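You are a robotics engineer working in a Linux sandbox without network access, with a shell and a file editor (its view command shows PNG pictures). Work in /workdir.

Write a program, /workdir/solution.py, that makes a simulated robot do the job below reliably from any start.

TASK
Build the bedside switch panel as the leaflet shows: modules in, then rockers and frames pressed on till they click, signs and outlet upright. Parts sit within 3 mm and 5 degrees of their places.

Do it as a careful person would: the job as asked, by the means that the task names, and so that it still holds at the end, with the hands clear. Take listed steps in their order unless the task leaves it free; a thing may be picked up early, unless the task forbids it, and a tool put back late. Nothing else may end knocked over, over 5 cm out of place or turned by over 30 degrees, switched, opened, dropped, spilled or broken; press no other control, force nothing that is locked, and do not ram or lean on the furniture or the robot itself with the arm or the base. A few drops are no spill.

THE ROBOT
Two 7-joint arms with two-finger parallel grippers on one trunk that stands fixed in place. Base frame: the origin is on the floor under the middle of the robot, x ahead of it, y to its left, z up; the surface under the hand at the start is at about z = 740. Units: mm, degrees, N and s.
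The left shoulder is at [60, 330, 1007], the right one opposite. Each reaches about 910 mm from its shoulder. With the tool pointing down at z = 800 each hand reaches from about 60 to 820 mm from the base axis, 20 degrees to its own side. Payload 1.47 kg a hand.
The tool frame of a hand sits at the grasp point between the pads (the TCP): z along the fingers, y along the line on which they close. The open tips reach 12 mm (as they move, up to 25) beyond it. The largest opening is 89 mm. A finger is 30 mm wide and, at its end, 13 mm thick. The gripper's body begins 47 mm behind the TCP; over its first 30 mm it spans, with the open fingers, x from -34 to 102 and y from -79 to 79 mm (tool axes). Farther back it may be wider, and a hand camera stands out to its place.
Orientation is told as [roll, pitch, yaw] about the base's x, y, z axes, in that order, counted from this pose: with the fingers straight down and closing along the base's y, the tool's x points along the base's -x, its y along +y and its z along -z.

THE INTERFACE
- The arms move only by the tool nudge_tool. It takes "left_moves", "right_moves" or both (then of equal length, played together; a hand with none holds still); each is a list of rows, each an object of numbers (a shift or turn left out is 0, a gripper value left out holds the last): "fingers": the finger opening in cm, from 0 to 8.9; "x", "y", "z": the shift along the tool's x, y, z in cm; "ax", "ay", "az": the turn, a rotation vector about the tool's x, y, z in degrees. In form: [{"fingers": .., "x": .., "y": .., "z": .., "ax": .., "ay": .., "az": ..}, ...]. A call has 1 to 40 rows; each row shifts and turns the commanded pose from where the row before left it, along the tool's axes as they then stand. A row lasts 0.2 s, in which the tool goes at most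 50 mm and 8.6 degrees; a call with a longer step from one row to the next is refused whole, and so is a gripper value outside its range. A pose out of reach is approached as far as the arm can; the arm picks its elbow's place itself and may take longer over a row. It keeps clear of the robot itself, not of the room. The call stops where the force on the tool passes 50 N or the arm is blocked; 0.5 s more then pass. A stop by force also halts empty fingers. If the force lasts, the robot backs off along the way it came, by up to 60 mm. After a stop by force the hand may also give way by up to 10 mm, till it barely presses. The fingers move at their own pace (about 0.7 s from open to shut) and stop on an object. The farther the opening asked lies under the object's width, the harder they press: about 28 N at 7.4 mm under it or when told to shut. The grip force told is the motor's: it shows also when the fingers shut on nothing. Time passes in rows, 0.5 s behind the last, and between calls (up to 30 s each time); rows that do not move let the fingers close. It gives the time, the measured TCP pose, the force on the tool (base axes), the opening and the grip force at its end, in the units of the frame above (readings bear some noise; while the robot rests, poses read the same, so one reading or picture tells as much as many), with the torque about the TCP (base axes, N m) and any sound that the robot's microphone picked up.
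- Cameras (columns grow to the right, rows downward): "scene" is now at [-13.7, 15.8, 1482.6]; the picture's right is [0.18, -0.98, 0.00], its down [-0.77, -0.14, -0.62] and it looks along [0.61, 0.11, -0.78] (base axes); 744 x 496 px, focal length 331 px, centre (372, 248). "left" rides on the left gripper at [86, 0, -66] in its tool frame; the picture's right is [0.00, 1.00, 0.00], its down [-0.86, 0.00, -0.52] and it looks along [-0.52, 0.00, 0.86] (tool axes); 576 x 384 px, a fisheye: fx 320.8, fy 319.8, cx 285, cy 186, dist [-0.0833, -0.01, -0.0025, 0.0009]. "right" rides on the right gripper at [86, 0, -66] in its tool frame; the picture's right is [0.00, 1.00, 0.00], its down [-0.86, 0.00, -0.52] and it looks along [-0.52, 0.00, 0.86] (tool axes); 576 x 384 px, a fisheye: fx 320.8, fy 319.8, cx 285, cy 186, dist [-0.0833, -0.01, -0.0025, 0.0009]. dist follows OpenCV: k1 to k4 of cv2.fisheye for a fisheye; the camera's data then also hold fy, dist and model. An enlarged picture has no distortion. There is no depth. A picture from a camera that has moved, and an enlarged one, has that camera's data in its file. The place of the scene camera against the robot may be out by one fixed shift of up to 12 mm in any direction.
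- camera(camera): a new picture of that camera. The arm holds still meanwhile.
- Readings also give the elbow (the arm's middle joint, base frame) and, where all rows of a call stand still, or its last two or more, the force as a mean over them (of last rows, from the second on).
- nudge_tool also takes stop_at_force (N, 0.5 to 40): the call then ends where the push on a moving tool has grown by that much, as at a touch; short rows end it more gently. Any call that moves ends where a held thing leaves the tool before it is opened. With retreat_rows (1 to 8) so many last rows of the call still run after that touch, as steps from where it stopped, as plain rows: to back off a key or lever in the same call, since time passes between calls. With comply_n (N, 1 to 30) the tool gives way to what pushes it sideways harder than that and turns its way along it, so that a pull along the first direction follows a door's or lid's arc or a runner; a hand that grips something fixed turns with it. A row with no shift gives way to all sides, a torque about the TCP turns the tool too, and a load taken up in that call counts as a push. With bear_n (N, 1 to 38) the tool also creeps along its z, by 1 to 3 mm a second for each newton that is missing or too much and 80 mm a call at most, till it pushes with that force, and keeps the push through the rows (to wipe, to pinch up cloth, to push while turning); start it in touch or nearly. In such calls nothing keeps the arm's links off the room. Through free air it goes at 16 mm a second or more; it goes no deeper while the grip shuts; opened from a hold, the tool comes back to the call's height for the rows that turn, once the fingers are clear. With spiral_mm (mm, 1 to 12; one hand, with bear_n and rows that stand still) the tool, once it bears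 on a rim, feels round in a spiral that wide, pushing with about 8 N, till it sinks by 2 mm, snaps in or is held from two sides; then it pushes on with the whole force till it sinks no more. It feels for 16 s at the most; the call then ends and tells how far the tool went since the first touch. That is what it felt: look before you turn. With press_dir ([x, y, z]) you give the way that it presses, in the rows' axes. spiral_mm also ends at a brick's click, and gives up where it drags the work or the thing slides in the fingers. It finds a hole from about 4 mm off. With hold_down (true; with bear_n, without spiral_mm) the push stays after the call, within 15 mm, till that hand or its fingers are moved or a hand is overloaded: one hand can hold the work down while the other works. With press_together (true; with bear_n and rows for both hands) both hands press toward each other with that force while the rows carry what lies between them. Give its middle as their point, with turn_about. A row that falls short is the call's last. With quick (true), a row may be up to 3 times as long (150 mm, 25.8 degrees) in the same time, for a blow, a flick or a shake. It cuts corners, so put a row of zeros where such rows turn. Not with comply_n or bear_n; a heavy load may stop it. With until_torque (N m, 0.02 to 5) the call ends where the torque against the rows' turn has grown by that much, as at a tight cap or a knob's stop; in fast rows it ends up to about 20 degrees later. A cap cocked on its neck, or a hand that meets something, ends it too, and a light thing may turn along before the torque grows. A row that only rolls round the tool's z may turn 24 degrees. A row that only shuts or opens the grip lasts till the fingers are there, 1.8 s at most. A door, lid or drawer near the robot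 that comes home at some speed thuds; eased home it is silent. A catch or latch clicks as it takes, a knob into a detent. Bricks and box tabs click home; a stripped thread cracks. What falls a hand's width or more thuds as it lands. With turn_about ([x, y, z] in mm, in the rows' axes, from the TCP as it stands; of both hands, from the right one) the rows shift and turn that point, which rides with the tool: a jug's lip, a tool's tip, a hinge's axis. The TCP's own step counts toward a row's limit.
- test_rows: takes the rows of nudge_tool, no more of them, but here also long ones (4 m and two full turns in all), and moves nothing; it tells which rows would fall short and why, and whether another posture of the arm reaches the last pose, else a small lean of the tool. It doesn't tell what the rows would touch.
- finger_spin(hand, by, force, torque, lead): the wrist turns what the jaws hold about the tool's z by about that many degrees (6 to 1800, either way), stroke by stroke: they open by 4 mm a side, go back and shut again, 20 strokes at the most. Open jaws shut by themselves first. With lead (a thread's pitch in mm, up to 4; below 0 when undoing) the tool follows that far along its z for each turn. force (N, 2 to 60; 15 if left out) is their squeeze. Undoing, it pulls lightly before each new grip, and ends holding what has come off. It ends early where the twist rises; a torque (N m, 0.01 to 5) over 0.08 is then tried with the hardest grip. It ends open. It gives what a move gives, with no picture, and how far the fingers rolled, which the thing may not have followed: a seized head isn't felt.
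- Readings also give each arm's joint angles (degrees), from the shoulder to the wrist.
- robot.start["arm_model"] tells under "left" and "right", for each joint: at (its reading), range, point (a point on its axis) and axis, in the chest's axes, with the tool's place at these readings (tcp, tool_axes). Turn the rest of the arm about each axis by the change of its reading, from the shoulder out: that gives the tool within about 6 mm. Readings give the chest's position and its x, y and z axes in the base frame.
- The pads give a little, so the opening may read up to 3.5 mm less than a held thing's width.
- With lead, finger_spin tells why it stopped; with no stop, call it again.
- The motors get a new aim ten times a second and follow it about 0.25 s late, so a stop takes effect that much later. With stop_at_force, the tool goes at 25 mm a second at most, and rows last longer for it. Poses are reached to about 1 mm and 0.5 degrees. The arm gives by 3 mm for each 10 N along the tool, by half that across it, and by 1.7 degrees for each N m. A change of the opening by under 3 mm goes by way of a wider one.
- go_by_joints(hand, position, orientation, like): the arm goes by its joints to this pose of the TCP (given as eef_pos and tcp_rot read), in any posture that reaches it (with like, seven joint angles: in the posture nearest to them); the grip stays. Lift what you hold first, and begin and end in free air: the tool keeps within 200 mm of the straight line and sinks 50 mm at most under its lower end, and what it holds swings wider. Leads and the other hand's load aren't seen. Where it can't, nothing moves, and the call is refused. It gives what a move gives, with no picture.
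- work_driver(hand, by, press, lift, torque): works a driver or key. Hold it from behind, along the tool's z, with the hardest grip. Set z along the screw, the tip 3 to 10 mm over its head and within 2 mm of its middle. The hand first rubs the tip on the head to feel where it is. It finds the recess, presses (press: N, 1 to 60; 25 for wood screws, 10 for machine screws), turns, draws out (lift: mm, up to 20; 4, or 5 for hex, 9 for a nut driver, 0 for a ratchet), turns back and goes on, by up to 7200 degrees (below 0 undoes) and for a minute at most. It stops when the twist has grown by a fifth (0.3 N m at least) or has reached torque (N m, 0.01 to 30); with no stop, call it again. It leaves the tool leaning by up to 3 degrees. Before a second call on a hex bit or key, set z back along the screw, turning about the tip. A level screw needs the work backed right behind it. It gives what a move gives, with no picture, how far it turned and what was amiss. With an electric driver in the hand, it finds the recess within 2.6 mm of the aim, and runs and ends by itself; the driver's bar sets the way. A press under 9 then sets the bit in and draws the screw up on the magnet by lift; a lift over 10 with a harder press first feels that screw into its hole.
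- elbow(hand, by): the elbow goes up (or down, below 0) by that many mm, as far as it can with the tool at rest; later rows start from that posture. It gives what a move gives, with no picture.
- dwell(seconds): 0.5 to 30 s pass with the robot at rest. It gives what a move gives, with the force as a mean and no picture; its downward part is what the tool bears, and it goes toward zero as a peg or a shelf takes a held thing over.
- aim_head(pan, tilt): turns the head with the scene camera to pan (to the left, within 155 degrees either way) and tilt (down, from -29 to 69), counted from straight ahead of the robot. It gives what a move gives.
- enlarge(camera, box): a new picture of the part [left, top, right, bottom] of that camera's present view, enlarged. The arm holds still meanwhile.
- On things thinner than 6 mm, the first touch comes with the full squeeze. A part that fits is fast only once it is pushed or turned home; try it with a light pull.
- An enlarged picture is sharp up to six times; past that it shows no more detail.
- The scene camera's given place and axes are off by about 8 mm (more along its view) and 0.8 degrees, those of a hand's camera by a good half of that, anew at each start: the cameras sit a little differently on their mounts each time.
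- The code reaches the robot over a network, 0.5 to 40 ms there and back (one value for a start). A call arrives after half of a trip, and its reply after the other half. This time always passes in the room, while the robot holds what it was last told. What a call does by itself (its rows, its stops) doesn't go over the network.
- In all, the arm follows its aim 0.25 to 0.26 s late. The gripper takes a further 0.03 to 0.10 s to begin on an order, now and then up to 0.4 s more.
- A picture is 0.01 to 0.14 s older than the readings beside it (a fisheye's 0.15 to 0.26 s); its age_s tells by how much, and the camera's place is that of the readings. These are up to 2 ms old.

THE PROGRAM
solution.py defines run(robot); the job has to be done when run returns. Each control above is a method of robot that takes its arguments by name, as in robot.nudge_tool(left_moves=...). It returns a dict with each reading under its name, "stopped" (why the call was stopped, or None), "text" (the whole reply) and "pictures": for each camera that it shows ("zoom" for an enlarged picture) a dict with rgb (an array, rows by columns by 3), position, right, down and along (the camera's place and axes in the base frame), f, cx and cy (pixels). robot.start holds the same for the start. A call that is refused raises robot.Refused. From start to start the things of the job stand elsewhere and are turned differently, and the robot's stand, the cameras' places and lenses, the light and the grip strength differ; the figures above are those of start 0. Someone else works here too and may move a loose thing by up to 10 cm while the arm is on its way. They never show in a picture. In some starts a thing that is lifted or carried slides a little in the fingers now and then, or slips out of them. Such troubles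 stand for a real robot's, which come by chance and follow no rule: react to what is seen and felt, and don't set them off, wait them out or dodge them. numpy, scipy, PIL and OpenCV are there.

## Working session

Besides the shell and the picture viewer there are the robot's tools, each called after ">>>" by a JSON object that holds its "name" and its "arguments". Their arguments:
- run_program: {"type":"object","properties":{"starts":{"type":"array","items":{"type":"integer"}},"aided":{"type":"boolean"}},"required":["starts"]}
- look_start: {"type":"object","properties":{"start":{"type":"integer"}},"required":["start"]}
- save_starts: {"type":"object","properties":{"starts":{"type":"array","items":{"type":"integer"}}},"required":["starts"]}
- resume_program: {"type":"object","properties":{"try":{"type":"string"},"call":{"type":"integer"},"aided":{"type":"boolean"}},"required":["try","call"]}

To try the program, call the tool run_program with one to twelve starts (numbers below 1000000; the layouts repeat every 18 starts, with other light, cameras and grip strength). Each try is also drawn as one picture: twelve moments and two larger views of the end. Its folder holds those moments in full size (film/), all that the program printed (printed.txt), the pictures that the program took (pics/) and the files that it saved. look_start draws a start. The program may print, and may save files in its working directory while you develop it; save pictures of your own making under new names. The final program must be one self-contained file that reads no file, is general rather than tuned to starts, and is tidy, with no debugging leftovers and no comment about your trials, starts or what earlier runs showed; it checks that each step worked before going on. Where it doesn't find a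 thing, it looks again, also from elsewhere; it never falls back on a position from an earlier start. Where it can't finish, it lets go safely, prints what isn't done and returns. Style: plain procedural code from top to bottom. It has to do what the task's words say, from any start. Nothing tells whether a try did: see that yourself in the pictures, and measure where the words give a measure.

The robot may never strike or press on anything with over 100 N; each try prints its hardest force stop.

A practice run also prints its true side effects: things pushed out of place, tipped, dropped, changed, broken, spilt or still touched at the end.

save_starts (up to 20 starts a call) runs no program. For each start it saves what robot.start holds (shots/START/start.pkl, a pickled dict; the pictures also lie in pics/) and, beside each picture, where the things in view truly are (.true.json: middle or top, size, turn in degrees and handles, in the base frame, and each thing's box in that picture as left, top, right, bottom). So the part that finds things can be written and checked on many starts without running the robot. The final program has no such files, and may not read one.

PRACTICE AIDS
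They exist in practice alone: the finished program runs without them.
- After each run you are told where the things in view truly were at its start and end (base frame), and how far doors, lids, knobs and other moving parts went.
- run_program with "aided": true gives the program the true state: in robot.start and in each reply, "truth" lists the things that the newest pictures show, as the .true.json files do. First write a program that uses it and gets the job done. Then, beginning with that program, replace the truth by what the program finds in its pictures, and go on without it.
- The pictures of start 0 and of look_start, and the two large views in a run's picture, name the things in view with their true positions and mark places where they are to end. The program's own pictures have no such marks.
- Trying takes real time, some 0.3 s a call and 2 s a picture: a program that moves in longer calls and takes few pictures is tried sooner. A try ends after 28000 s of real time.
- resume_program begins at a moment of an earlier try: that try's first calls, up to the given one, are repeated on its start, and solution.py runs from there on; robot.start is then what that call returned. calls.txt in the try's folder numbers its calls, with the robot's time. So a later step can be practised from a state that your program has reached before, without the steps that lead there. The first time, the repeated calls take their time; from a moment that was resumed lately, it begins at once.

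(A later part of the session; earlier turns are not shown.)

View /workdir/pics/ends.png

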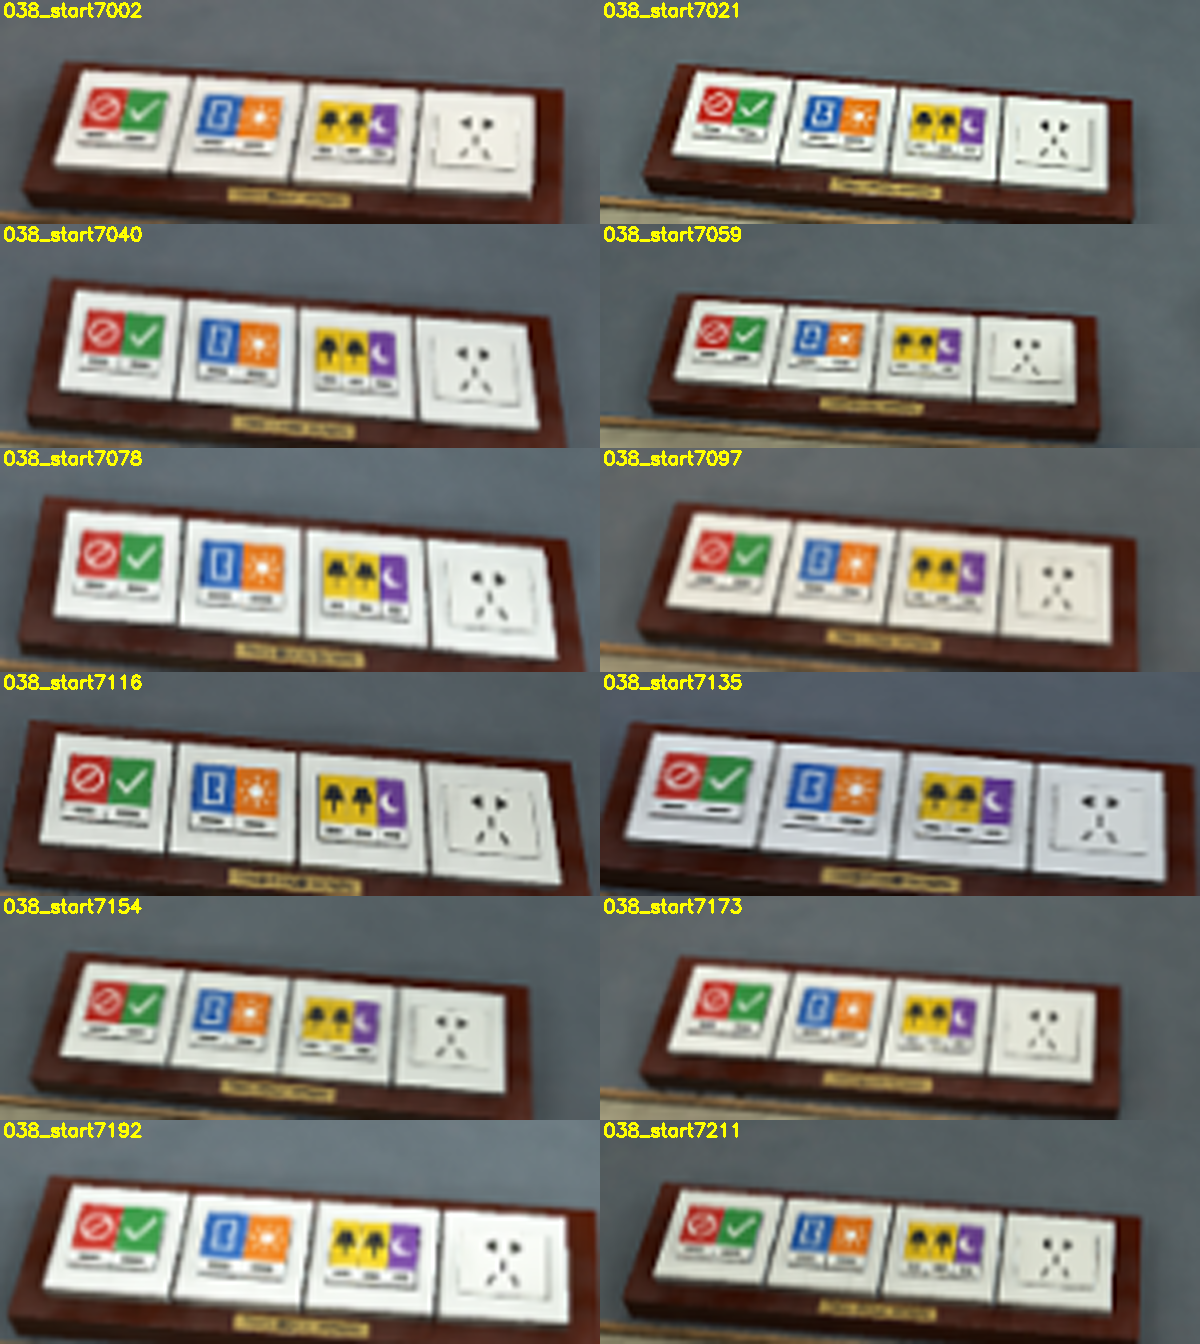

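>>> {"name": "run_program", "arguments": {"starts": [7230,7249,7268,7287,7306,7325,81003,92117,303044,415263,560001,999998]}}

```text
start 7230: the program ran to its end; ended at 1013 s after 760 calls; force stops 0; side effects: none; picture: runs/039_start7230/film.png
truly, at the start (base frame, mm): wide switch module middle [634.0, -9.0, 767.0], turned 22.0 degrees; wide switch module middle [657.0, -231.0, 767.0], turned 19.0 degrees; wide switch module middle [759.0, 313.0, 767.0], turned 115.0 degrees; wide switch module middle [700.0, -98.0, 767.0], turned -14.0 degrees; narrow switch module middle [504.0, 230.0, 767.0], turned 130.0 degrees; narrow switch module middle [435.0, 171.0, 757.0], turned -178.0 degrees; narrow switch module middle [628.0, -109.0, 767.0], turned -50.0 degrees; outlet module middle [783.0, -294.0, 765.0], turned -3.0 degrees; wide rocker middle [776.0, -85.0, 752.0], turned -79.0 degrees; wide rocker middle [754.0, 140.0, 754.0], turned 96.0 degrees; wide rocker middle [734.0, -411.0, 751.0], turned -15.0 degrees; wide rocker middle [634.0, 70.0, 754.0], turned -156.0 degrees; narrow rocker middle [768.0, 253.0, 754.0], turned -109.0 degrees; narrow rocker middle [430.0, -214.0, 744.0], turned 179.0 degrees; narrow rocker middle [703.0, 230.0, 754.0], turned 130.0 degrees; cover frame middle [488.0, 340.0, 756.0], turned -67.0 degrees
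truly, at the end (base frame, mm): wide switch module middle [530.0, 109.0, 773.0], turned -90.0 degrees; wide switch module middle [530.0, 19.0, 773.0], turned 90.0 degrees; wide switch module middle [530.0, 139.0, 773.0], turned 90.0 degrees; wide switch module middle [530.0, 49.0, 773.0], turned 90.0 degrees; narrow switch module middle [530.0, -35.0, 773.0], turned 90.0 degrees; narrow switch module middle [530.0, -55.0, 773.0], turned 90.0 degrees; narrow switch module middle [530.0, -74.0, 773.0], turned -90.0 degrees; outlet module middle [530.0, -143.0, 774.0], turned -90.0 degrees; wide rocker middle [530.0, 139.0, 790.0], turned -90.0 degrees; wide rocker middle [530.0, 109.0, 790.0], turned -90.0 degrees; wide rocker middle [530.0, 49.0, 790.0], turned -90.0 degrees; wide rocker middle [530.0, 19.0, 790.0], turned -90.0 degrees; narrow rocker middle [530.0, -35.0, 790.0], turned -90.0 degrees; narrow rocker middle [530.0, -55.0, 790.0], turned -90.0 degrees; narrow rocker middle [530.0, -74.0, 790.0], turned -90.0 degrees; cover frame middle [530.0, 123.0, 784.0], turned -90.0 degrees
Slipped out of the fingers: wide module
The panel is built.

start 7249: the program ran to its end; ended at 919 s after 718 calls; force stops 0; side effects: none; picture: runs/039_start7249/film.png
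truly, at the start (base frame, mm): wide switch module middle [548.0, 82.0, 767.0], turned -90.0 degrees; wide switch module middle [548.0, -115.0, 767.0], turned -90.0 degrees; wide switch module middle [567.0, 261.0, 767.0], turned 64.0 degrees; wide switch module middle [535.0, -31.0, 767.0], turned 64.0 degrees; narrow switch module middle [712.0, 184.0, 749.0], turned -31.0 degrees; narrow switch module middle [582.0, 199.0, 767.0], turned -121.0 degrees; narrow switch module middle [696.0, 308.0, 757.0], turned 110.0 degrees; outlet module middle [533.0, -244.0, 768.0], turned 103.0 degrees; wide rocker middle [651.0, -54.0, 754.0], turned -89.0 degrees; wide rocker middle [421.0, 418.0, 754.0], turned 139.0 degrees; wide rocker middle [572.0, -356.0, 752.0], turned 150.0 degrees; wide rocker middle [552.0, 127.0, 754.0], turned 91.0 degrees; narrow rocker middle [478.0, 425.0, 754.0], turned 163.0 degrees; narrow rocker middle [590.0, 33.0, 754.0], turned 85.0 degrees; narrow rocker middle [674.0, 20.0, 753.0], turned 94.0 degrees; cover frame middle [456.0, 312.0, 756.0], turned -16.0 degrees
truly, at the end (base frame, mm): wide switch module middle [430.0, 158.0, 773.0], turned -90.0 degrees; wide switch module middle [431.0, 69.0, 773.0], turned -90.0 degrees; wide switch module middle [431.0, 188.0, 773.0], turned 90.0 degrees; wide switch module middle [431.0, 99.0, 773.0], turned 90.0 degrees; narrow switch module middle [430.0, -24.0, 773.0], turned 90.0 degrees; narrow switch module middle [430.0, -4.0, 773.0], turned 90.0 degrees; narrow switch module middle [430.0, 16.0, 773.0], turned 90.0 degrees; outlet module middle [430.0, -93.0, 774.0], turned -90.0 degrees; wide rocker middle [431.0, 188.0, 790.0], turned -90.0 degrees; wide rocker middle [430.0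, 158.0, 790.0], turned -90.0 degrees; wide rocker middle [431.0, 99.0, 790.0], turned -90.0 degrees; wide rocker middle [431.0, 69.0, 790.0], turned -90.0 degrees; narrow rocker middle [430.0, 16.0, 790.0], turned -90.0 degrees; narrow rocker middle [430.0, -4.0, 790.0], turned -90.0 degrees; narrow rocker middle [430.0, -24.0, 790.0], turned -90.0 degrees; cover frame middle [430.0, 84.0, 784.0], turned -90.0 degrees
The panel is built.

start 7268: the program ran to its end; ended at 996 s after 802 calls; force stops 0; side effects: none; picture: runs/039_start7268/film.png
truly, at the start (base frame, mm): wide switch module middle [507.0, 259.0, 767.0], turned -120.0 degrees; wide switch module middle [613.0, -152.0, 755.0], turned -4.0 degrees; wide switch module middle [602.0, 321.0, 757.0], turned 38.0 degrees; wide switch module middle [448.0, -48.0, 767.0], turned -90.0 degrees; narrow switch module middle [408.0, 332.0, 767.0], turned -147.0 degrees; narrow switch module middle [517.0, 92.0, 767.0], turned 160.0 degrees; narrow switch module middle [423.0, 49.0, 767.0], turned 165.0 degrees; outlet module middle [444.0, -152.0, 768.0], turned 160.0 degrees; wide rocker middle [528.0, -168.0, 754.0], turned 16.0 degrees; wide rocker middle [560.0, 194.0, 754.0], turned -64.0 degrees; wide rocker middle [432.0, -339.0, 754.0], turned 42.0 degrees; wide rocker middle [239.0, 175.0, 744.0], turned -174.0 degrees; narrow rocker middle [368.0, 435.0, 752.0], turned 69.0 degrees; narrow rocker middle [420.0, -240.0, 754.0], turned -176.0 degrees; narrow rocker middle [591.0, 59.0, 744.0], turned -179.0 degrees; cover frame middle [325.0, 325.0, 756.0], turned -90.0 degrees
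truly, at the end (base frame, mm): wide switch module middle [330.0, 159.0, 773.0], turned -90.0 degrees; wide switch module middle [330.0, 70.0, 773.0], turned -90.0 degrees; wide switch module middle [330.0, 189.0, 773.0], turned 90.0 degrees; wide switch module middle [330.0, 100.0, 773.0], turned -90.0 degrees; narrow switch module middle [330.0, 16.0, 773.0], turned 90.0 degrees; narrow switch module middle [330.0, -5.0, 773.0], turned 90.0 degrees; narrow switch module middle [330.0, -25.0, 773.0], turned 90.0 degrees; outlet module middle [330.0, -94.0, 774.0], turned -90.0 degrees; wide rocker middle [330.0, 189.0, 790.0], turned -90.0 degrees; wide rocker middle [330.0, 159.0, 790.0], turned -90.0 degrees; wide rocker middle [330.0, 100.0, 790.0], turned -90.0 degrees; wide rocker middle [330.0, 70.0, 790.0], turned -90.0 degrees; narrow rocker middle [330.0, 16.0, 790.0], turned -90.0 degrees; narrow rocker middle [330.0, -5.0, 790.0], turned -90.0 degrees; narrow rocker middle [330.0, -25.0, 790.0], turned -89.0 degrees; cover frame middle [330.0, 85.0, 784.0], turned 90.0 degrees
The panel is built.

start 7287: the program ran to its end; ended at 896 s after 702 calls; force stops 0; side effects: none; picture: runs/039_start7287/film.png
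truly, at the start (base frame, mm): wide switch module middle [692.0, 358.0, 757.0], turned -11.0 degrees; wide switch module middle [634.0, -76.0, 767.0], turned 44.0 degrees; wide switch module middle [486.0, 508.0, 767.0], turned -179.0 degrees; wide switch module middle [715.0, 67.0, 755.0], turned 3.0 degrees; narrow switch module middle [688.0, 464.0, 762.0], turned 66.0 degrees; narrow switch module middle [628.0, 68.0, 767.0], turned -13.0 degrees; narrow switch module middle [559.0, 259.0, 767.0], turned -47.0 degrees; outlet module middle [548.0, -93.0, 768.0], turned -90.0 degrees; wide rocker middle [545.0, 325.0, 754.0], turned -96.0 degrees; wide rocker middle [695.0, 256.0, 744.0], turned -176.0 degrees; wide rocker middle [665.0, -143.0, 754.0], turned -55.0 degrees; wide rocker middle [631.0, 166.0, 754.0], turned 72.0 degrees; narrow rocker middle [618.0, 388.0, 754.0], turned 104.0 degrees; narrow rocker middle [575.0, 81.0, 754.0], turned 94.0 degrees; narrow rocker middle [647.0, 268.0, 754.0], turned -169.0 degrees; cover frame middle [378.0, 426.0, 756.0], turned 176.0 degrees
truly, at the end (base frame, mm): wide switch module middle [430.0, 259.0, 773.0], turned 90.0 degrees; wide switch module middle [430.0, 169.0, 773.0], turned 90.0 degrees; wide switch module middle [430.0, 289.0, 773.0], turned 90.0 degrees; wide switch module middle [430.0, 199.0, 773.0], turned -90.0 degrees; narrow switch module middle [430.0, 116.0, 773.0], turned 91.0 degrees; narrow switch module middle [430.0, 76.0, 773.0], turned -90.0 degrees; narrow switch module middle [430.0, 96.0, 773.0], turned -89.0 degrees; outlet module middle [430.0, 7.0, 774.0], turned -90.0 degrees; wide rocker middle [430.0, 289.0, 790.0], turned -90.0 degrees; wide rocker middle [430.0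, 259.0, 790.0], turned -90.0 degrees; wide rocker middle [430.0, 199.0, 790.0], turned -90.0 degrees; wide rocker middle [430.0, 169.0, 790.0], turned -90.0 degrees; narrow rocker middle [430.0, 116.0, 790.0], turned -89.0 degrees; narrow rocker middle [430.0, 96.0, 790.0], turned -90.0 degrees; narrow rocker middle [430.0, 76.0, 790.0], turned -90.0 degrees; cover frame middle [430.0, 185.0, 784.0], turned 90.0 degrees
The panel is built.

start 7306: the program ran to its end; ended at 771 s after 614 calls; force stops 0; side effects: none; picture: runs/039_start7306/film.png
truly, at the start (base frame, mm): wide switch module middle [639.0, 18.0, 757.0], turned -13.0 degrees; wide switch module middle [463.0, -306.0, 767.0], turned -143.0 degrees; wide switch module middle [383.0, 374.0, 767.0], turned -2.0 degrees; wide switch module middle [498.0, -98.0, 767.0], turned -90.0 degrees; narrow switch module middle [580.0, 141.0, 767.0], turned -84.0 degrees; narrow switch module middle [488.0, -20.0, 767.0], turned -31.0 degrees; narrow switch module middle [295.0, -114.0, 757.0], turned 178.0 degrees; outlet module middle [358.0, -387.0, 768.0], turned -106.0 degrees; wide rocker middle [484.0, -230.0, 754.0], turned 76.0 degrees; wide rocker middle [661.0, 266.0, 744.0], turned -115.0 degrees; wide rocker middle [571.0, -242.0, 754.0], turned 6.0 degrees; wide rocker middle [578.0, 60.0, 754.0], turned -90.0 degrees; narrow rocker middle [568.0, -53.0, 754.0], turned 64.0 degrees; narrow rocker middle [484.0, -379.0, 754.0], turned -123.0 degrees; narrow rocker middle [506.0, 104.0, 754.0], turned 167.0 degrees; cover frame middle [345.0, 267.0, 756.0], turned -168.0 degrees
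truly, at the end (base frame, mm): wide switch module middle [381.0, 108.0, 773.0], turned -90.0 degrees; wide switch module middle [380.0, 19.0, 773.0], turned -90.0 degrees; wide switch module middle [381.0, 138.0, 773.0], turned -90.0 degrees; wide switch module middle [380.0, 49.0, 773.0], turned -90.0 degrees; narrow switch module middle [380.0, -35.0, 773.0], turned -90.0 degrees; narrow switch module middle [380.0, -55.0, 773.0], turned -90.0 degrees; narrow switch module middle [380.0, -75.0, 773.0], turned -90.0 degrees; outlet module middle [380.0, -143.0, 774.0], turned -90.0 degrees; wide rocker middle [381.0, 138.0, 790.0], turned -90.0 degrees; wide rocker middle [381.0, 108.0, 790.0], turned -90.0 degrees; wide rocker middle [380.0, 49.0, 790.0], turned -90.0 degrees; wide rocker middle [380.0, 19.0, 790.0], turned -90.0 degrees; narrow rocker middle [380.0, -35.0, 790.0], turned -90.0 degrees; narrow rocker middle [380.0, -55.0, 790.0], turned -90.0 degrees; narrow rocker middle [380.0, -75.0, 790.0], turned -90.0 degrees; cover frame middle [380.0, 34.0, 784.0], turned 90.0 degrees
The panel is built.

start 7325: the program ran to its end; ended at 972 s after 763 calls; force stops 0; side effects: none; picture: runs/039_start7325/film.png
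truly, at the start (base frame, mm): wide switch module middle [688.0, 61.0, 762.0], turned 65.0 degrees; wide switch module middle [467.0, -248.0, 767.0], turned -32.0 degrees; wide switch module middle [531.0, 329.0, 767.0], turned -96.0 degrees; wide switch module middle [578.0, 78.0, 767.0], turned 5.0 degrees; narrow switch module middle [691.0, 346.0, 757.0], turned -169.0 degrees; narrow switch module middle [661.0, 160.0, 767.0], turned 152.0 degrees; narrow switch module middle [655.0, 508.0, 767.0], turned 131.0 degrees; outlet module middle [548.0, -93.0, 768.0], turned -90.0 degrees; wide rocker middle [651.0, -114.0, 754.0], turned 90.0 degrees; wide rocker middle [610.0, 290.0, 754.0], turned -70.0 degrees; wide rocker middle [628.0, -70.0, 754.0], turned -90.0 degrees; wide rocker middle [532.0, 252.0, 754.0], turned 118.0 degrees; narrow rocker middle [576.0, 167.0, 754.0], turned -53.0 degrees; narrow rocker middle [680.0, -204.0, 749.0], turned 0.0 degrees; narrow rocker middle [661.0, 10.0, 754.0], turned -80.0 degrees; cover frame middle [431.0, 489.0, 756.0], turned 91.0 degrees
truly, at the end (base frame, mm): wide switch module middle [432.0, 198.0, 773.0], turned 90.0 degrees; wide switch module middle [431.0, 168.0, 773.0], turned 90.0 degrees; wide switch module middle [432.0, 288.0, 773.0], turned -91.0 degrees; wide switch module middle [432.0, 257.0, 773.0], turned 89.0 degrees; narrow switch module middle [431.0, 94.0, 773.0], turned 90.0 degrees; narrow switch module middle [431.0, 74.0, 773.0], turned 89.0 degrees; narrow switch module middle [431.0, 115.0, 773.0], turned 90.0 degrees; outlet module middle [430.0, 6.0, 774.0], turned -90.0 degrees; wide rocker middle [432.0, 288.0, 790.0], turned -91.0 degrees; wide rocker middle [432.0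, 257.0, 790.0], turned -92.0 degrees; wide rocker middle [432.0, 198.0, 790.0], turned -90.0 degrees; wide rocker middle [431.0, 168.0, 790.0], turned -90.0 degrees; narrow rocker middle [431.0, 115.0, 790.0], turned -90.0 degrees; narrow rocker middle [431.0, 94.0, 790.0], turned -90.0 degrees; narrow rocker middle [431.0, 74.0, 790.0], turned -90.0 degrees; cover frame middle [431.0, 184.0, 784.0], turned 90.0 degrees
The panel is built.

start 81003: the program ran to its end; ended at 794 s after 651 calls; force stops 0; side effects: none; picture: runs/039_start81003/film.png
truly, at the start (base frame, mm): wide switch module middle [548.0, 132.0, 767.0], turned -90.0 degrees; wide switch module middle [689.0, -60.0, 757.0], turned 169.0 degrees; wide switch module middle [534.0, 349.0, 767.0], turned 88.0 degrees; wide switch module middle [548.0, 2.0, 767.0], turned -90.0 degrees; narrow switch module middle [612.0, 271.0, 767.0], turned 88.0 degrees; narrow switch module middle [562.0, 55.0, 767.0], turned 173.0 degrees; narrow switch module middle [548.0, 202.0, 767.0], turned -90.0 degrees; outlet module middle [403.0, -285.0, 768.0], turned -77.0 degrees; wide rocker middle [639.0, -52.0, 754.0], turned -9.0 degrees; wide rocker middle [624.0, 315.0, 754.0], turned -87.0 degrees; wide rocker middle [522.0, -64.0, 754.0], turned 179.0 degrees; wide rocker middle [663.0, 151.0, 754.0], turned -11.0 degrees; narrow rocker middle [434.0, 451.0, 754.0], turned 81.0 degrees; narrow rocker middle [651.0, -249.0, 754.0], turned 20.0 degrees; narrow rocker middle [644.0, 27.0, 754.0], turned -173.0 degrees; cover frame middle [425.0, 375.0, 756.0], turned -90.0 degrees
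truly, at the end (base frame, mm): wide switch module middle [430.0, 208.0, 773.0], turned -90.0 degrees; wide switch module middle [430.0, 120.0, 773.0], turned -90.0 degrees; wide switch module middle [430.0, 238.0, 773.0], turned 90.0 degrees; wide switch module middle [430.0, 150.0, 773.0], turned -90.0 degrees; narrow switch module middle [430.0, 65.0, 773.0], turned 90.0 degrees; narrow switch module middle [430.0, 25.0, 773.0], turned 90.0 degrees; narrow switch module middle [430.0, 45.0, 773.0], turned -90.0 degrees; outlet module middle [430.0, -44.0, 774.0], turned -90.0 degrees; wide rocker middle [430.0, 238.0, 790.0], turned -90.0 degrees; wide rocker middle [430.0, 208.0, 790.0], turned -90.0 degrees; wide rocker middle [430.0, 150.0, 790.0], turned -90.0 degrees; wide rocker middle [430.0, 120.0, 790.0], turned -90.0 degrees; narrow rocker middle [430.0, 65.0, 790.0], turned -90.0 degrees; narrow rocker middle [430.0, 45.0, 790.0], turned -90.0 degrees; narrow rocker middle [430.0, 25.0, 790.0], turned -90.0 degrees; cover frame middle [430.0, 134.0, 784.0], turned -90.0 degrees
The panel is built.

start 92117: the program ran to its end; ended at 990 s after 744 calls; force stops 0; side effects: none; picture: runs/039_start92117/film.png
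truly, at the start (base frame, mm): wide switch module middle [606.0, 134.0, 767.0], turned 157.0 degrees; wide switch module middle [758.0, 14.0, 755.0], turned -159.0 degrees; wide switch module middle [581.0, 348.0, 767.0], turned 99.0 degrees; wide switch module middle [663.0, 270.0, 767.0], turned 137.0 degrees; narrow switch module middle [648.0, 372.0, 767.0], turned -179.0 degrees; narrow switch module middle [583.0, 56.0, 767.0], turned 140.0 degrees; narrow switch module middle [738.0, 466.0, 762.0], turned 115.0 degrees; outlet module middle [594.0, -33.0, 768.0], turned 144.0 degrees; wide rocker middle [727.0, 78.0, 752.0], turned 18.0 degrees; wide rocker middle [589.0, 251.0, 754.0], turned 131.0 degrees; wide rocker middle [735.0, -187.0, 750.0], turned -85.0 degrees; wide rocker middle [708.0, 152.0, 754.0], turned -5.0 degrees; narrow rocker middle [731.0, 342.0, 749.0], turned -7.0 degrees; narrow rocker middle [713.0, -108.0, 754.0], turned 92.0 degrees; narrow rocker middle [675.0, 34.0, 754.0], turned 171.0 degrees; cover frame middle [500.0, 462.0, 756.0], turned -36.0 degrees
truly, at the end (base frame, mm): wide switch module middle [480.0, 200.0, 773.0], turned 90.0 degrees; wide switch module middle [480.0, 170.0, 773.0], turned 90.0 degrees; wide switch module middle [481.0, 289.0, 773.0], turned 90.0 degrees; wide switch module middle [481.0, 259.0, 773.0], turned 90.0 degrees; narrow switch module middle [480.0, 96.0, 773.0], turned 90.0 degrees; narrow switch module middle [480.0, 76.0, 773.0], turned 90.0 degrees; narrow switch module middle [480.0, 116.0, 773.0], turned 90.0 degrees; outlet module middle [481.0, 7.0, 774.0], turned -90.0 degrees; wide rocker middle [481.0, 289.0, 790.0], turned -90.0 degrees; wide rocker middle [481.0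, 259.0, 790.0], turned -90.0 degrees; wide rocker middle [480.0, 200.0, 790.0], turned -90.0 degrees; wide rocker middle [480.0, 170.0, 790.0], turned -90.0 degrees; narrow rocker middle [480.0, 116.0, 790.0], turned -90.0 degrees; narrow rocker middle [480.0, 96.0, 790.0], turned -90.0 degrees; narrow rocker middle [480.0, 76.0, 790.0], turned -90.0 degrees; cover frame middle [480.0, 185.0, 784.0], turned -90.0 degrees
The panel is built.

start 303044: the program ran to its end; ended at 1060 s after 819 calls; force stops 0; side effects: none; picture: runs/039_start303044/film.png
truly, at the start (base frame, mm): wide switch module middle [507.0, 259.0, 767.0], turned -120.0 degrees; wide switch module middle [613.0, -152.0, 755.0], turned -4.0 degrees; wide switch module middle [602.0, 321.0, 757.0], turned 38.0 degrees; wide switch module middle [448.0, -48.0, 767.0], turned -90.0 degrees; narrow switch module middle [408.0, 332.0, 767.0], turned -147.0 degrees; narrow switch module middle [517.0, 92.0, 767.0], turned 160.0 degrees; narrow switch module middle [423.0, 49.0, 767.0], turned 165.0 degrees; outlet module middle [444.0, -152.0, 768.0], turned 160.0 degrees; wide rocker middle [528.0, -168.0, 754.0], turned 16.0 degrees; wide rocker middle [560.0, 194.0, 754.0], turned -64.0 degrees; wide rocker middle [432.0, -339.0, 754.0], turned 42.0 degrees; wide rocker middle [239.0, 175.0, 744.0], turned -174.0 degrees; narrow rocker middle [368.0, 435.0, 752.0], turned 69.0 degrees; narrow rocker middle [420.0, -240.0, 754.0], turned -176.0 degrees; narrow rocker middle [591.0, 59.0, 744.0], turned -179.0 degrees; cover frame middle [325.0, 325.0, 756.0], turned -90.0 degrees
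truly, at the end (base frame, mm): wide switch module middle [330.0, 159.0, 773.0], turned -90.0 degrees; wide switch module middle [330.0, 70.0, 773.0], turned -90.0 degrees; wide switch module middle [330.0, 189.0, 773.0], turned 90.0 degrees; wide switch module middle [330.0, 100.0, 773.0], turned -90.0 degrees; narrow switch module middle [330.0, 15.0, 773.0], turned 90.0 degrees; narrow switch module middle [330.0, -5.0, 773.0], turned 90.0 degrees; narrow switch module middle [330.0, -25.0, 773.0], turned 91.0 degrees; outlet module middle [330.0, -94.0, 774.0], turned -90.0 degrees; wide rocker middle [330.0, 189.0, 790.0], turned -90.0 degrees; wide rocker middle [330.0, 159.0, 790.0], turned -90.0 degrees; wide rocker middle [330.0, 100.0, 790.0], turned -90.0 degrees; wide rocker middle [330.0, 70.0, 790.0], turned -90.0 degrees; narrow rocker middle [330.0, 15.0, 790.0], turned -90.0 degrees; narrow rocker middle [330.0, -5.0, 790.0], turned -90.0 degrees; narrow rocker middle [330.0, -25.0, 790.0], turned -90.0 degrees; cover frame middle [330.0, 85.0, 784.0], turned -90.0 degrees
The panel is built.

start 415263: the program ran to its end; ended at 813 s after 638 calls; force stops 0; side effects: none; picture: runs/039_start415263/film.png
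truly, at the start (base frame, mm): wide switch module middle [548.0, 132.0, 767.0], turned -90.0 degrees; wide switch module middle [689.0, -60.0, 757.0], turned 169.0 degrees; wide switch module middle [534.0, 349.0, 767.0], turned 88.0 degrees; wide switch module middle [548.0, 2.0, 767.0], turned -90.0 degrees; narrow switch module middle [612.0, 271.0, 767.0], turned 88.0 degrees; narrow switch module middle [562.0, 55.0, 767.0], turned 173.0 degrees; narrow switch module middle [548.0, 202.0, 767.0], turned -90.0 degrees; outlet module middle [403.0, -285.0, 768.0], turned -77.0 degrees; wide rocker middle [639.0, -52.0, 754.0], turned -9.0 degrees; wide rocker middle [624.0, 315.0, 754.0], turned -88.0 degrees; wide rocker middle [522.0, -64.0, 754.0], turned 179.0 degrees; wide rocker middle [663.0, 151.0, 754.0], turned -11.0 degrees; narrow rocker middle [434.0, 451.0, 754.0], turned 81.0 degrees; narrow rocker middle [651.0, -249.0, 754.0], turned 20.0 degrees; narrow rocker middle [644.0, 27.0, 754.0], turned -173.0 degrees; cover frame middle [425.0, 375.0, 756.0], turned -90.0 degrees
truly, at the end (base frame, mm): wide switch module middle [430.0, 209.0, 773.0], turned -90.0 degrees; wide switch module middle [429.0, 120.0, 773.0], turned -90.0 degrees; wide switch module middle [430.0, 239.0, 773.0], turned 90.0 degrees; wide switch module middle [429.0, 150.0, 773.0], turned -90.0 degrees; narrow switch module middle [430.0, 65.0, 773.0], turned 90.0 degrees; narrow switch module middle [429.0, 25.0, 773.0], turned 90.0 degrees; narrow switch module middle [429.0, 45.0, 773.0], turned -91.0 degrees; outlet module middle [429.0, -44.0, 774.0], turned -90.0 degrees; wide rocker middle [430.0, 239.0, 790.0], turned -90.0 degrees; wide rocker middle [430.0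, 209.0, 790.0], turned -90.0 degrees; wide rocker middle [429.0, 150.0, 790.0], turned -90.0 degrees; wide rocker middle [429.0, 120.0, 790.0], turned -90.0 degrees; narrow rocker middle [430.0, 65.0, 790.0], turned -90.0 degrees; narrow rocker middle [429.0, 45.0, 790.0], turned -90.0 degrees; narrow rocker middle [429.0, 25.0, 790.0], turned -91.0 degrees; cover frame middle [430.0, 134.0, 784.0], turned -90.0 degrees
The panel is built.

start 560001: the program ran to its end; ended at 966 s after 706 calls; force stops 0; side effects: none; picture: runs/039_start560001/film.png
truly, at the start (base frame, mm): wide switch module middle [548.0, 132.0, 767.0], turned -90.0 degrees; wide switch module middle [689.0, -60.0, 757.0], turned 169.0 degrees; wide switch module middle [534.0, 349.0, 767.0], turned 88.0 degrees; wide switch module middle [548.0, 2.0, 767.0], turned -90.0 degrees; narrow switch module middle [612.0, 271.0, 767.0], turned 88.0 degrees; narrow switch module middle [562.0, 55.0, 767.0], turned 173.0 degrees; narrow switch module middle [548.0, 202.0, 767.0], turned -90.0 degrees; outlet module middle [403.0, -285.0, 768.0], turned -77.0 degrees; wide rocker middle [639.0, -52.0, 754.0], turned -9.0 degrees; wide rocker middle [624.0, 315.0, 754.0], turned -88.0 degrees; wide rocker middle [522.0, -64.0, 754.0], turned 179.0 degrees; wide rocker middle [663.0, 151.0, 754.0], turned -11.0 degrees; narrow rocker middle [434.0, 451.0, 754.0], turned 81.0 degrees; narrow rocker middle [651.0, -249.0, 754.0], turned 20.0 degrees; narrow rocker middle [644.0, 27.0, 754.0], turned -173.0 degrees; cover frame middle [425.0, 375.0, 756.0], turned -90.0 degrees
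truly, at the end (base frame, mm): wide switch module middle [430.0, 209.0, 773.0], turned -90.0 degrees; wide switch module middle [431.0, 120.0, 773.0], turned -90.0 degrees; wide switch module middle [430.0, 239.0, 773.0], turned 90.0 degrees; wide switch module middle [430.0, 150.0, 773.0], turned -90.0 degrees; narrow switch module middle [431.0, 66.0, 773.0], turned 90.0 degrees; narrow switch module middle [431.0, 25.0, 773.0], turned 90.0 degrees; narrow switch module middle [431.0, 45.0, 773.0], turned -90.0 degrees; outlet module middle [430.0, -44.0, 774.0], turned -90.0 degrees; wide rocker middle [430.0, 239.0, 790.0], turned -90.0 degrees; wide rocker middle [430.0, 209.0, 790.0], turned -90.0 degrees; wide rocker middle [430.0, 150.0, 790.0], turned -90.0 degrees; wide rocker middle [431.0, 120.0, 790.0], turned -90.0 degrees; narrow rocker middle [431.0, 66.0, 790.0], turned -90.0 degrees; narrow rocker middle [431.0, 45.0, 790.0], turned -90.0 degrees; narrow rocker middle [431.0, 25.0, 790.0], turned -90.0 degrees; cover frame middle [430.0, 134.0, 784.0], turned -90.0 degrees
Slipped out of the fingers: outlet
Slipped out of the fingers: orange rocker
The panel is built.

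start 999998: the program ran to its end; ended at 858 s after 699 calls; force stops 0; side effects: none; picture: runs/039_start999998/film.png
truly, at the start (base frame, mm): wide switch module middle [448.0, 132.0, 767.0], turned -90.0 degrees; wide switch module middle [448.0, -65.0, 767.0], turned -90.0 degrees; wide switch module middle [464.0, 241.0, 767.0], turned -148.0 degrees; wide switch module middle [509.0, 37.0, 767.0], turned -83.0 degrees; narrow switch module middle [551.0, 358.0, 767.0], turned 29.0 degrees; narrow switch module middle [534.0, -23.0, 767.0], turned -143.0 degrees; narrow switch module middle [594.0, 17.0, 757.0], turned 5.0 degrees; outlet module middle [377.0, -296.0, 768.0], turned -126.0 degrees; wide rocker middle [449.0, -122.0, 754.0], turned 165.0 degrees; wide rocker middle [449.0, 60.0, 754.0], turned -176.0 degrees; wide rocker middle [521.0, -306.0, 752.0], turned 59.0 degrees; wide rocker middle [568.0, 165.0, 754.0], turned 41.0 degrees; narrow rocker middle [488.0, 314.0, 754.0], turned -106.0 degrees; narrow rocker middle [604.0, -180.0, 744.0], turned 60.0 degrees; narrow rocker middle [528.0, 90.0, 754.0], turned -90.0 degrees; cover frame middle [320.0, 400.0, 756.0], turned -54.0 degrees
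truly, at the end (base frame, mm): wide switch module middle [330.0, 209.0, 773.0], turned -90.0 degrees; wide switch module middle [330.0, 120.0, 773.0], turned -91.0 degrees; wide switch module middle [330.0, 239.0, 773.0], turned -90.0 degrees; wide switch module middle [330.0, 150.0, 773.0], turned -90.0 degrees; narrow switch module middle [330.0, 66.0, 773.0], turned -90.0 degrees; narrow switch module middle [330.0, 25.0, 773.0], turned -90.0 degrees; narrow switch module middle [330.0, 46.0, 773.0], turned 90.0 degrees; outlet module middle [330.0, -44.0, 774.0], turned -90.0 degrees; wide rocker middle [330.0, 239.0, 790.0], turned -90.0 degrees; wide rocker middle [330.0, 209.0, 790.0], turned -90.0 degrees; wide rocker middle [330.0, 150.0, 790.0], turned -90.0 degrees; wide rocker middle [330.0, 120.0, 790.0], turned -90.0 degrees; narrow rocker middle [330.0, 66.0, 790.0], turned -90.0 degrees; narrow rocker middle [330.0, 46.0, 790.0], turned -90.0 degrees; narrow rocker middle [330.0, 25.0, 790.0], turned -89.0 degrees; cover frame middle [330.0, 135.0, 784.0], turned -90.0 degrees
The panel is built.
```

```bash
cd /workdir/dev; python3 ends.py 039; ls ../runs/039_start7230 ../runs/039_start7230/film; cat ends.py; cmp ../solution.py final_038.py && echo same
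```

```text
../runs/039_start7230:
calls.txt
film
film.png
pics
printed.txt
solution.py

../runs/039_start7230/film:
00_0s.png
01_35s.png
02_78s.png
03_100s.png
04_156s.png
05_252s.png
06_348s.png
07_479s.png
08_659s.png
09_771s.png
10_902s.png
11_1013s.png
"""contact sheet of the panels at the end: ends.py 025"""
import sys,glob,cv2,numpy as np
ims=[]
for r in sorted(sum([glob.glob(f'/workdir/runs/{a}_*') for a in sys.argv[1:]],[])):
    im=cv2.imread(sorted(glob.glob(r+'/film/*.png'))[-1]); h=cv2.cvtColor(im,cv2.COLOR_BGR2HSV).astype(float)
    f=lambda m:cv2.blur(m.astype(np.float32),(61,21))
    s=(h[...,1]>110)&(h[...,2]>70)
    m=np.minimum.reduce([f(s&(abs(h[...,0]-c)<12)) for c in (66,105,16)]); m[:im.shape[0]//3]=0
    y,x=np.nonzero(m>=m.max()*.9); c=(x.mean()+28,y.mean())
    cut=cv2.resize(cv2.getRectSubPix(im,(150,56),c),None,fx=4,fy=4,interpolation=cv2.INTER_CUBIC); cv2.putText(cut,r.split('/')[-1],(3,16),0,.6,(0,255,255),2); ims.append(cut)
ims+=[ims[0]*0]*(len(ims)%2)
cv2.imwrite('/workdir/pics/ends.png',np.vstack([np.hstack(ims[k:k+2]) for k in range(0,len(ims),2)]))
same
```

View /workdir/runs/039_start560001/film.png

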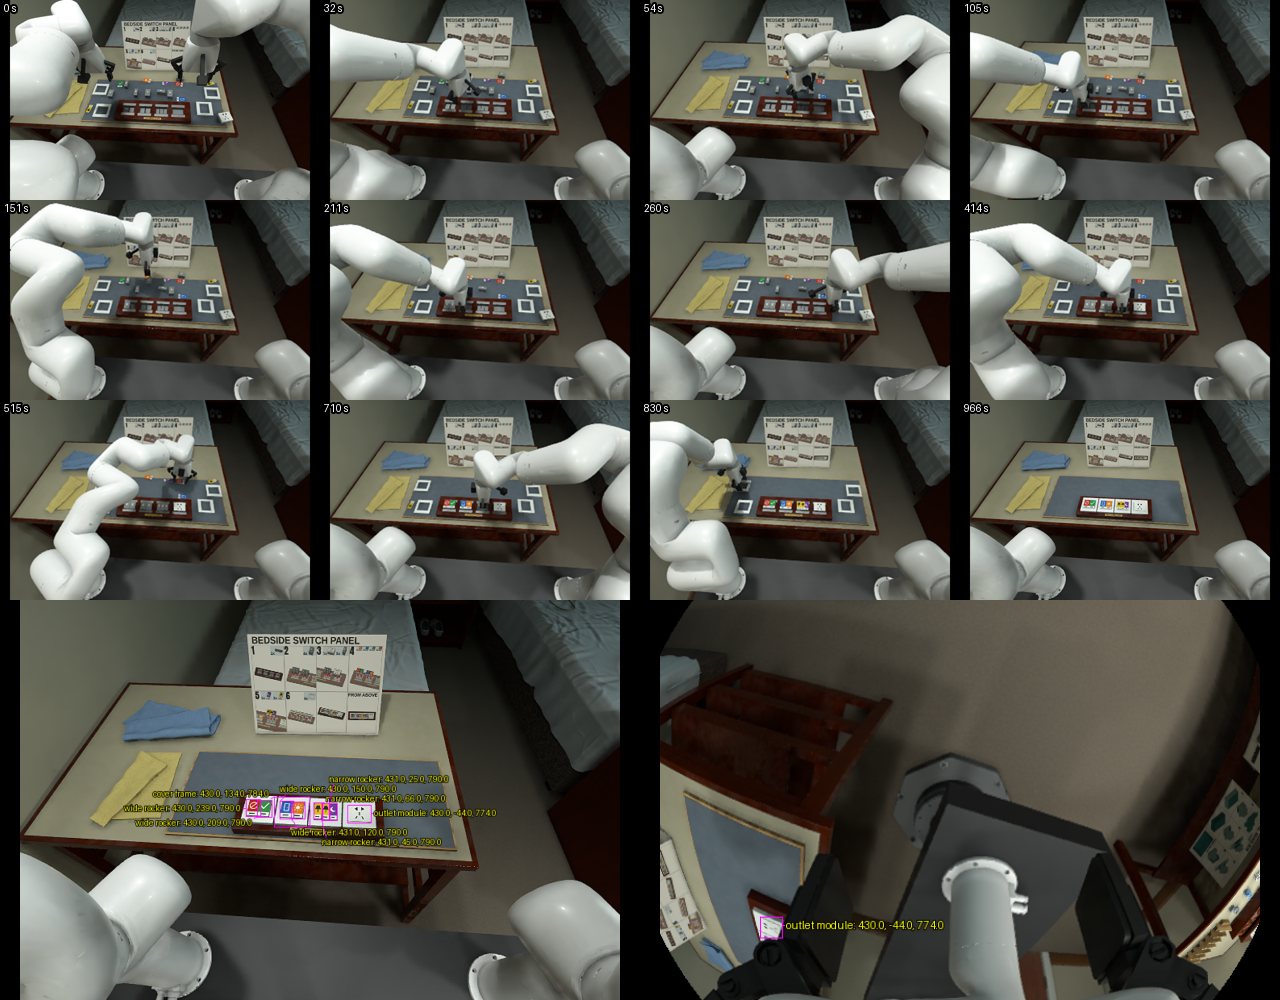

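View /workdir/pics/ends.png

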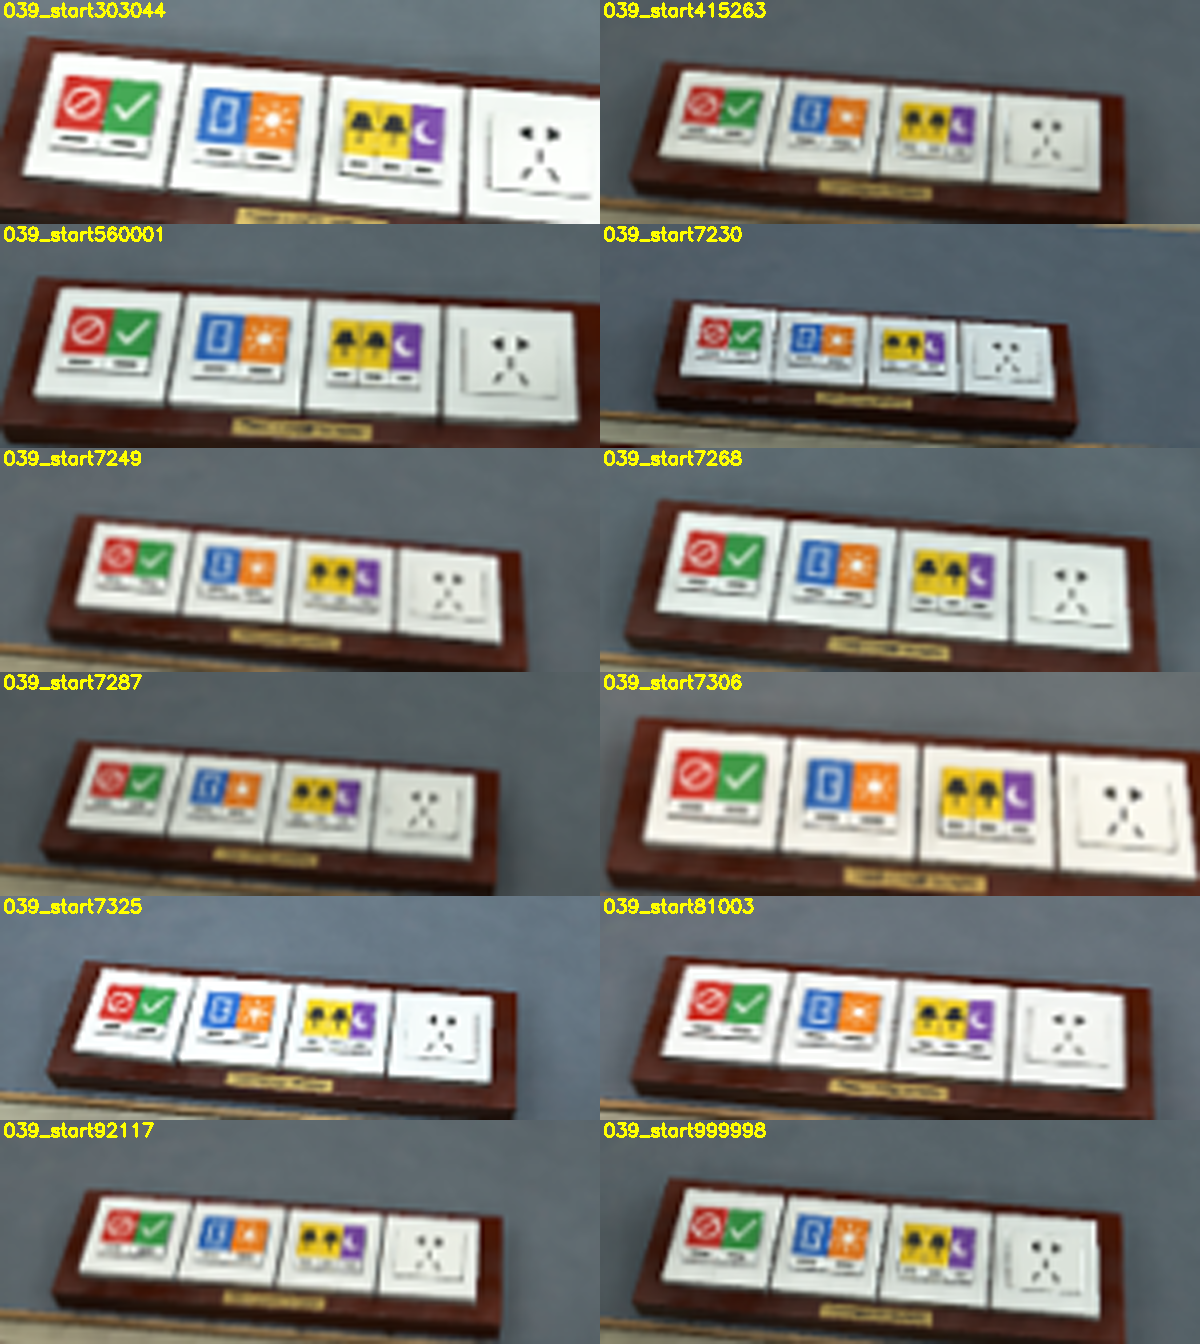

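```bash
cd /workdir; head -20 runs/039_start7325/calls.txt; for r in runs/038_* runs/039_*; do echo "$r: $(cat $r/printed.txt | tr '\n' '|')  clicks=$(grep -ci click $r/calls.txt) thuds=$(grep -ci thud $r/calls.txt)"; done
```

```text
1 3.6 s go_by_joints
2 7.2 s go_by_joints
3 8.2 s aim_head
4 8.2 s camera
5 8.2 s enlarge
6 8.3 s enlarge
7 8.3 s enlarge
8 8.3 s enlarge
9 8.3 s enlarge
10 8.4 s enlarge
11 8.4 s enlarge
12 8.4 s enlarge
13 8.5 s enlarge
14 12.2 s go_by_joints
15 13.6 s go_by_joints
16 15.6 s go_by_joints
17 16.6 s dwell
18 16.6 s enlarge
19 20.1 s go_by_joints
20 22.2 s go_by_joints
runs/038_start7002: The panel is built.|  clicks=0 thuds=0
runs/038_start7021: The panel is built.|  clicks=0 thuds=0
runs/038_start7040: The panel is built.|  clicks=0 thuds=0
runs/038_start7059: The panel is built.|  clicks=0 thuds=0
runs/038_start7078: Slipped out of the fingers: outlet|Slipped out of the fingers: outlet|Slipped out of the fingers: purple rocker|The panel is built.|  clicks=0 thuds=0
runs/038_start7097: The panel is built.|  clicks=0 thuds=0
runs/038_start7116: The panel is built.|  clicks=0 thuds=0
runs/038_start7135: The panel is built.|  clicks=0 thuds=0
runs/038_start7154: The panel is built.|  clicks=0 thuds=0
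runs/038_start7173: The panel is built.|  clicks=0 thuds=0
runs/038_start7192: The panel is built.|  clicks=0 thuds=0
runs/038_start7211: The panel is built.|  clicks=0 thuds=0
runs/039_start303044: The panel is built.|  clicks=0 thuds=0
runs/039_start415263: The panel is built.|  clicks=0 thuds=0
runs/039_start560001: Slipped out of the fingers: outlet|Slipped out of the fingers: orange rocker|The panel is built.|  clicks=0 thuds=0
runs/039_start7230: Slipped out of the fingers: wide module|The panel is built.|  clicks=0 thuds=0
runs/039_start7249: The panel is built.|  clicks=0 thuds=0
runs/039_start7268: The panel is built.|  clicks=0 thuds=0
runs/039_start7287: The panel is built.|  clicks=0 thuds=0
runs/039_start7306: The panel is built.|  clicks=0 thuds=0
runs/039_start7325: The panel is built.|  clicks=0 thuds=0
runs/039_start81003: The panel is built.|  clicks=0 thuds=0
runs/039_start92117: The panel is built.|  clicks=0 thuds=0
runs/039_start999998: The panel is built.|  clicks=0 thuds=0
```

```bash
cd /workdir; cmp solution.py runs/039_start999998/solution.py && cmp solution.py runs/038_start7002/solution.py && echo "same file as the last 24 tries"; python3 -m py_compile solution.py && echo compiles; grep -nE '^(import|from) ' solution.py; echo '--- file access / truth / debug:'; grep -nEi '\bopen\(|pickle|imread|imwrite|np\.load|np\.save|truth|debug|trace|TODO|sleep' solution.py; echo '--- comments on trials:'; grep -nEi '#.*(trial|start [0-9]|run [0-9]|earlier run|layout)' solution.py; echo '--- prints:'; grep -n 'print(' solution.py; sed -n 1,25p solution.py; sed -n '/^def run(/,$p' solution.py
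```

```text
same file as the last 24 tries
compiles
10:import itertools
11:import math
12:from types import SimpleNamespace as Record
14:import cv2
15:import numpy as np
16:from numpy.lib.stride_tricks import sliding_window_view
17:from scipy.optimize import least_squares
18:from scipy.spatial import ConvexHull
19:from scipy.spatial.transform import Rotation
--- file access / truth / debug:
--- comments on trials:
--- prints:
1680:    print("Slipped out of the fingers:", part.kind)
2042:        print("Not done: the panel was not found, so nothing was put in.")
2052:    print("Not done: " + ", ".join(undone) + "." if undone else "The panel is built.")
"""Builds the bedside switch panel: modules in, then rockers, then frames pressed on.

The head camera finds the panel and the parts. The hand cameras, calibrated on the panel, measure
each part before it is gripped, in the fingers over its place, and again once it is in. A part
that leans, lies, is hemmed in or is out of one hand's reach is first put down on a free spot.

Units are mm, degrees, N and s; a pose is a 4 x 4 matrix. The axes of the panel and of each part
are: x to the right, y toward the upper edge, z out of the face.
"""
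import itertools
import math
from types import SimpleNamespace as Record

import cv2
import numpy as np
from numpy.lib.stride_tricks import sliding_window_view
from scipy.optimize import least_squares
from scipy.spatial import ConvexHull
from scipy.spatial.transform import Rotation


# ---------------------------------------------------------------- geometry

X, Y, Z = np.eye(3)
CORNERS = np.array(list(itertools.product((0, 1), repeat=3)))
def run(robot):
    cameras = (*SIDES, "scene")
    job = Record(robot=robot, readings=dict(robot.start), snaps=0, pops=0, hand=None, aim={},
                 loose=[], done=[], avoided=[], phantoms=[], unseen=[], panel_lost=False,
                 bias={hand: np.eye(4) for hand in SIDES}, out_of_reach={hand: [] for hand in SIDES},
                 mount={name: np.eye(4) for name in cameras}, white={name: np.zeros(3) for name in cameras})
    for hand in SIDES:
        job.aim[hand] = tool(job, hand)
        if not go_by_joints(job, hand, rest_pose(hand)):
            swing(job, hand, rest_pose(hand))
    if not any(get_bearings(job) for _ in range(3)):
        print("Not done: the panel was not found, so nothing was put in.")
        return
    for step in LEAFLET_STEPS:
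        for seat in step + step:
            if is_next(job, seat, step):
                fill(job, seat)
        if not all(is_done(job, seat) for seat in step):
            break
    rest(job)
    undone = due_kinds(job) + ["a rocker or frame that came loose"] * (not all_fast(job, job.done))
    print("Not done: " + ", ".join(undone) + "." if undone else "The panel is built.")
```

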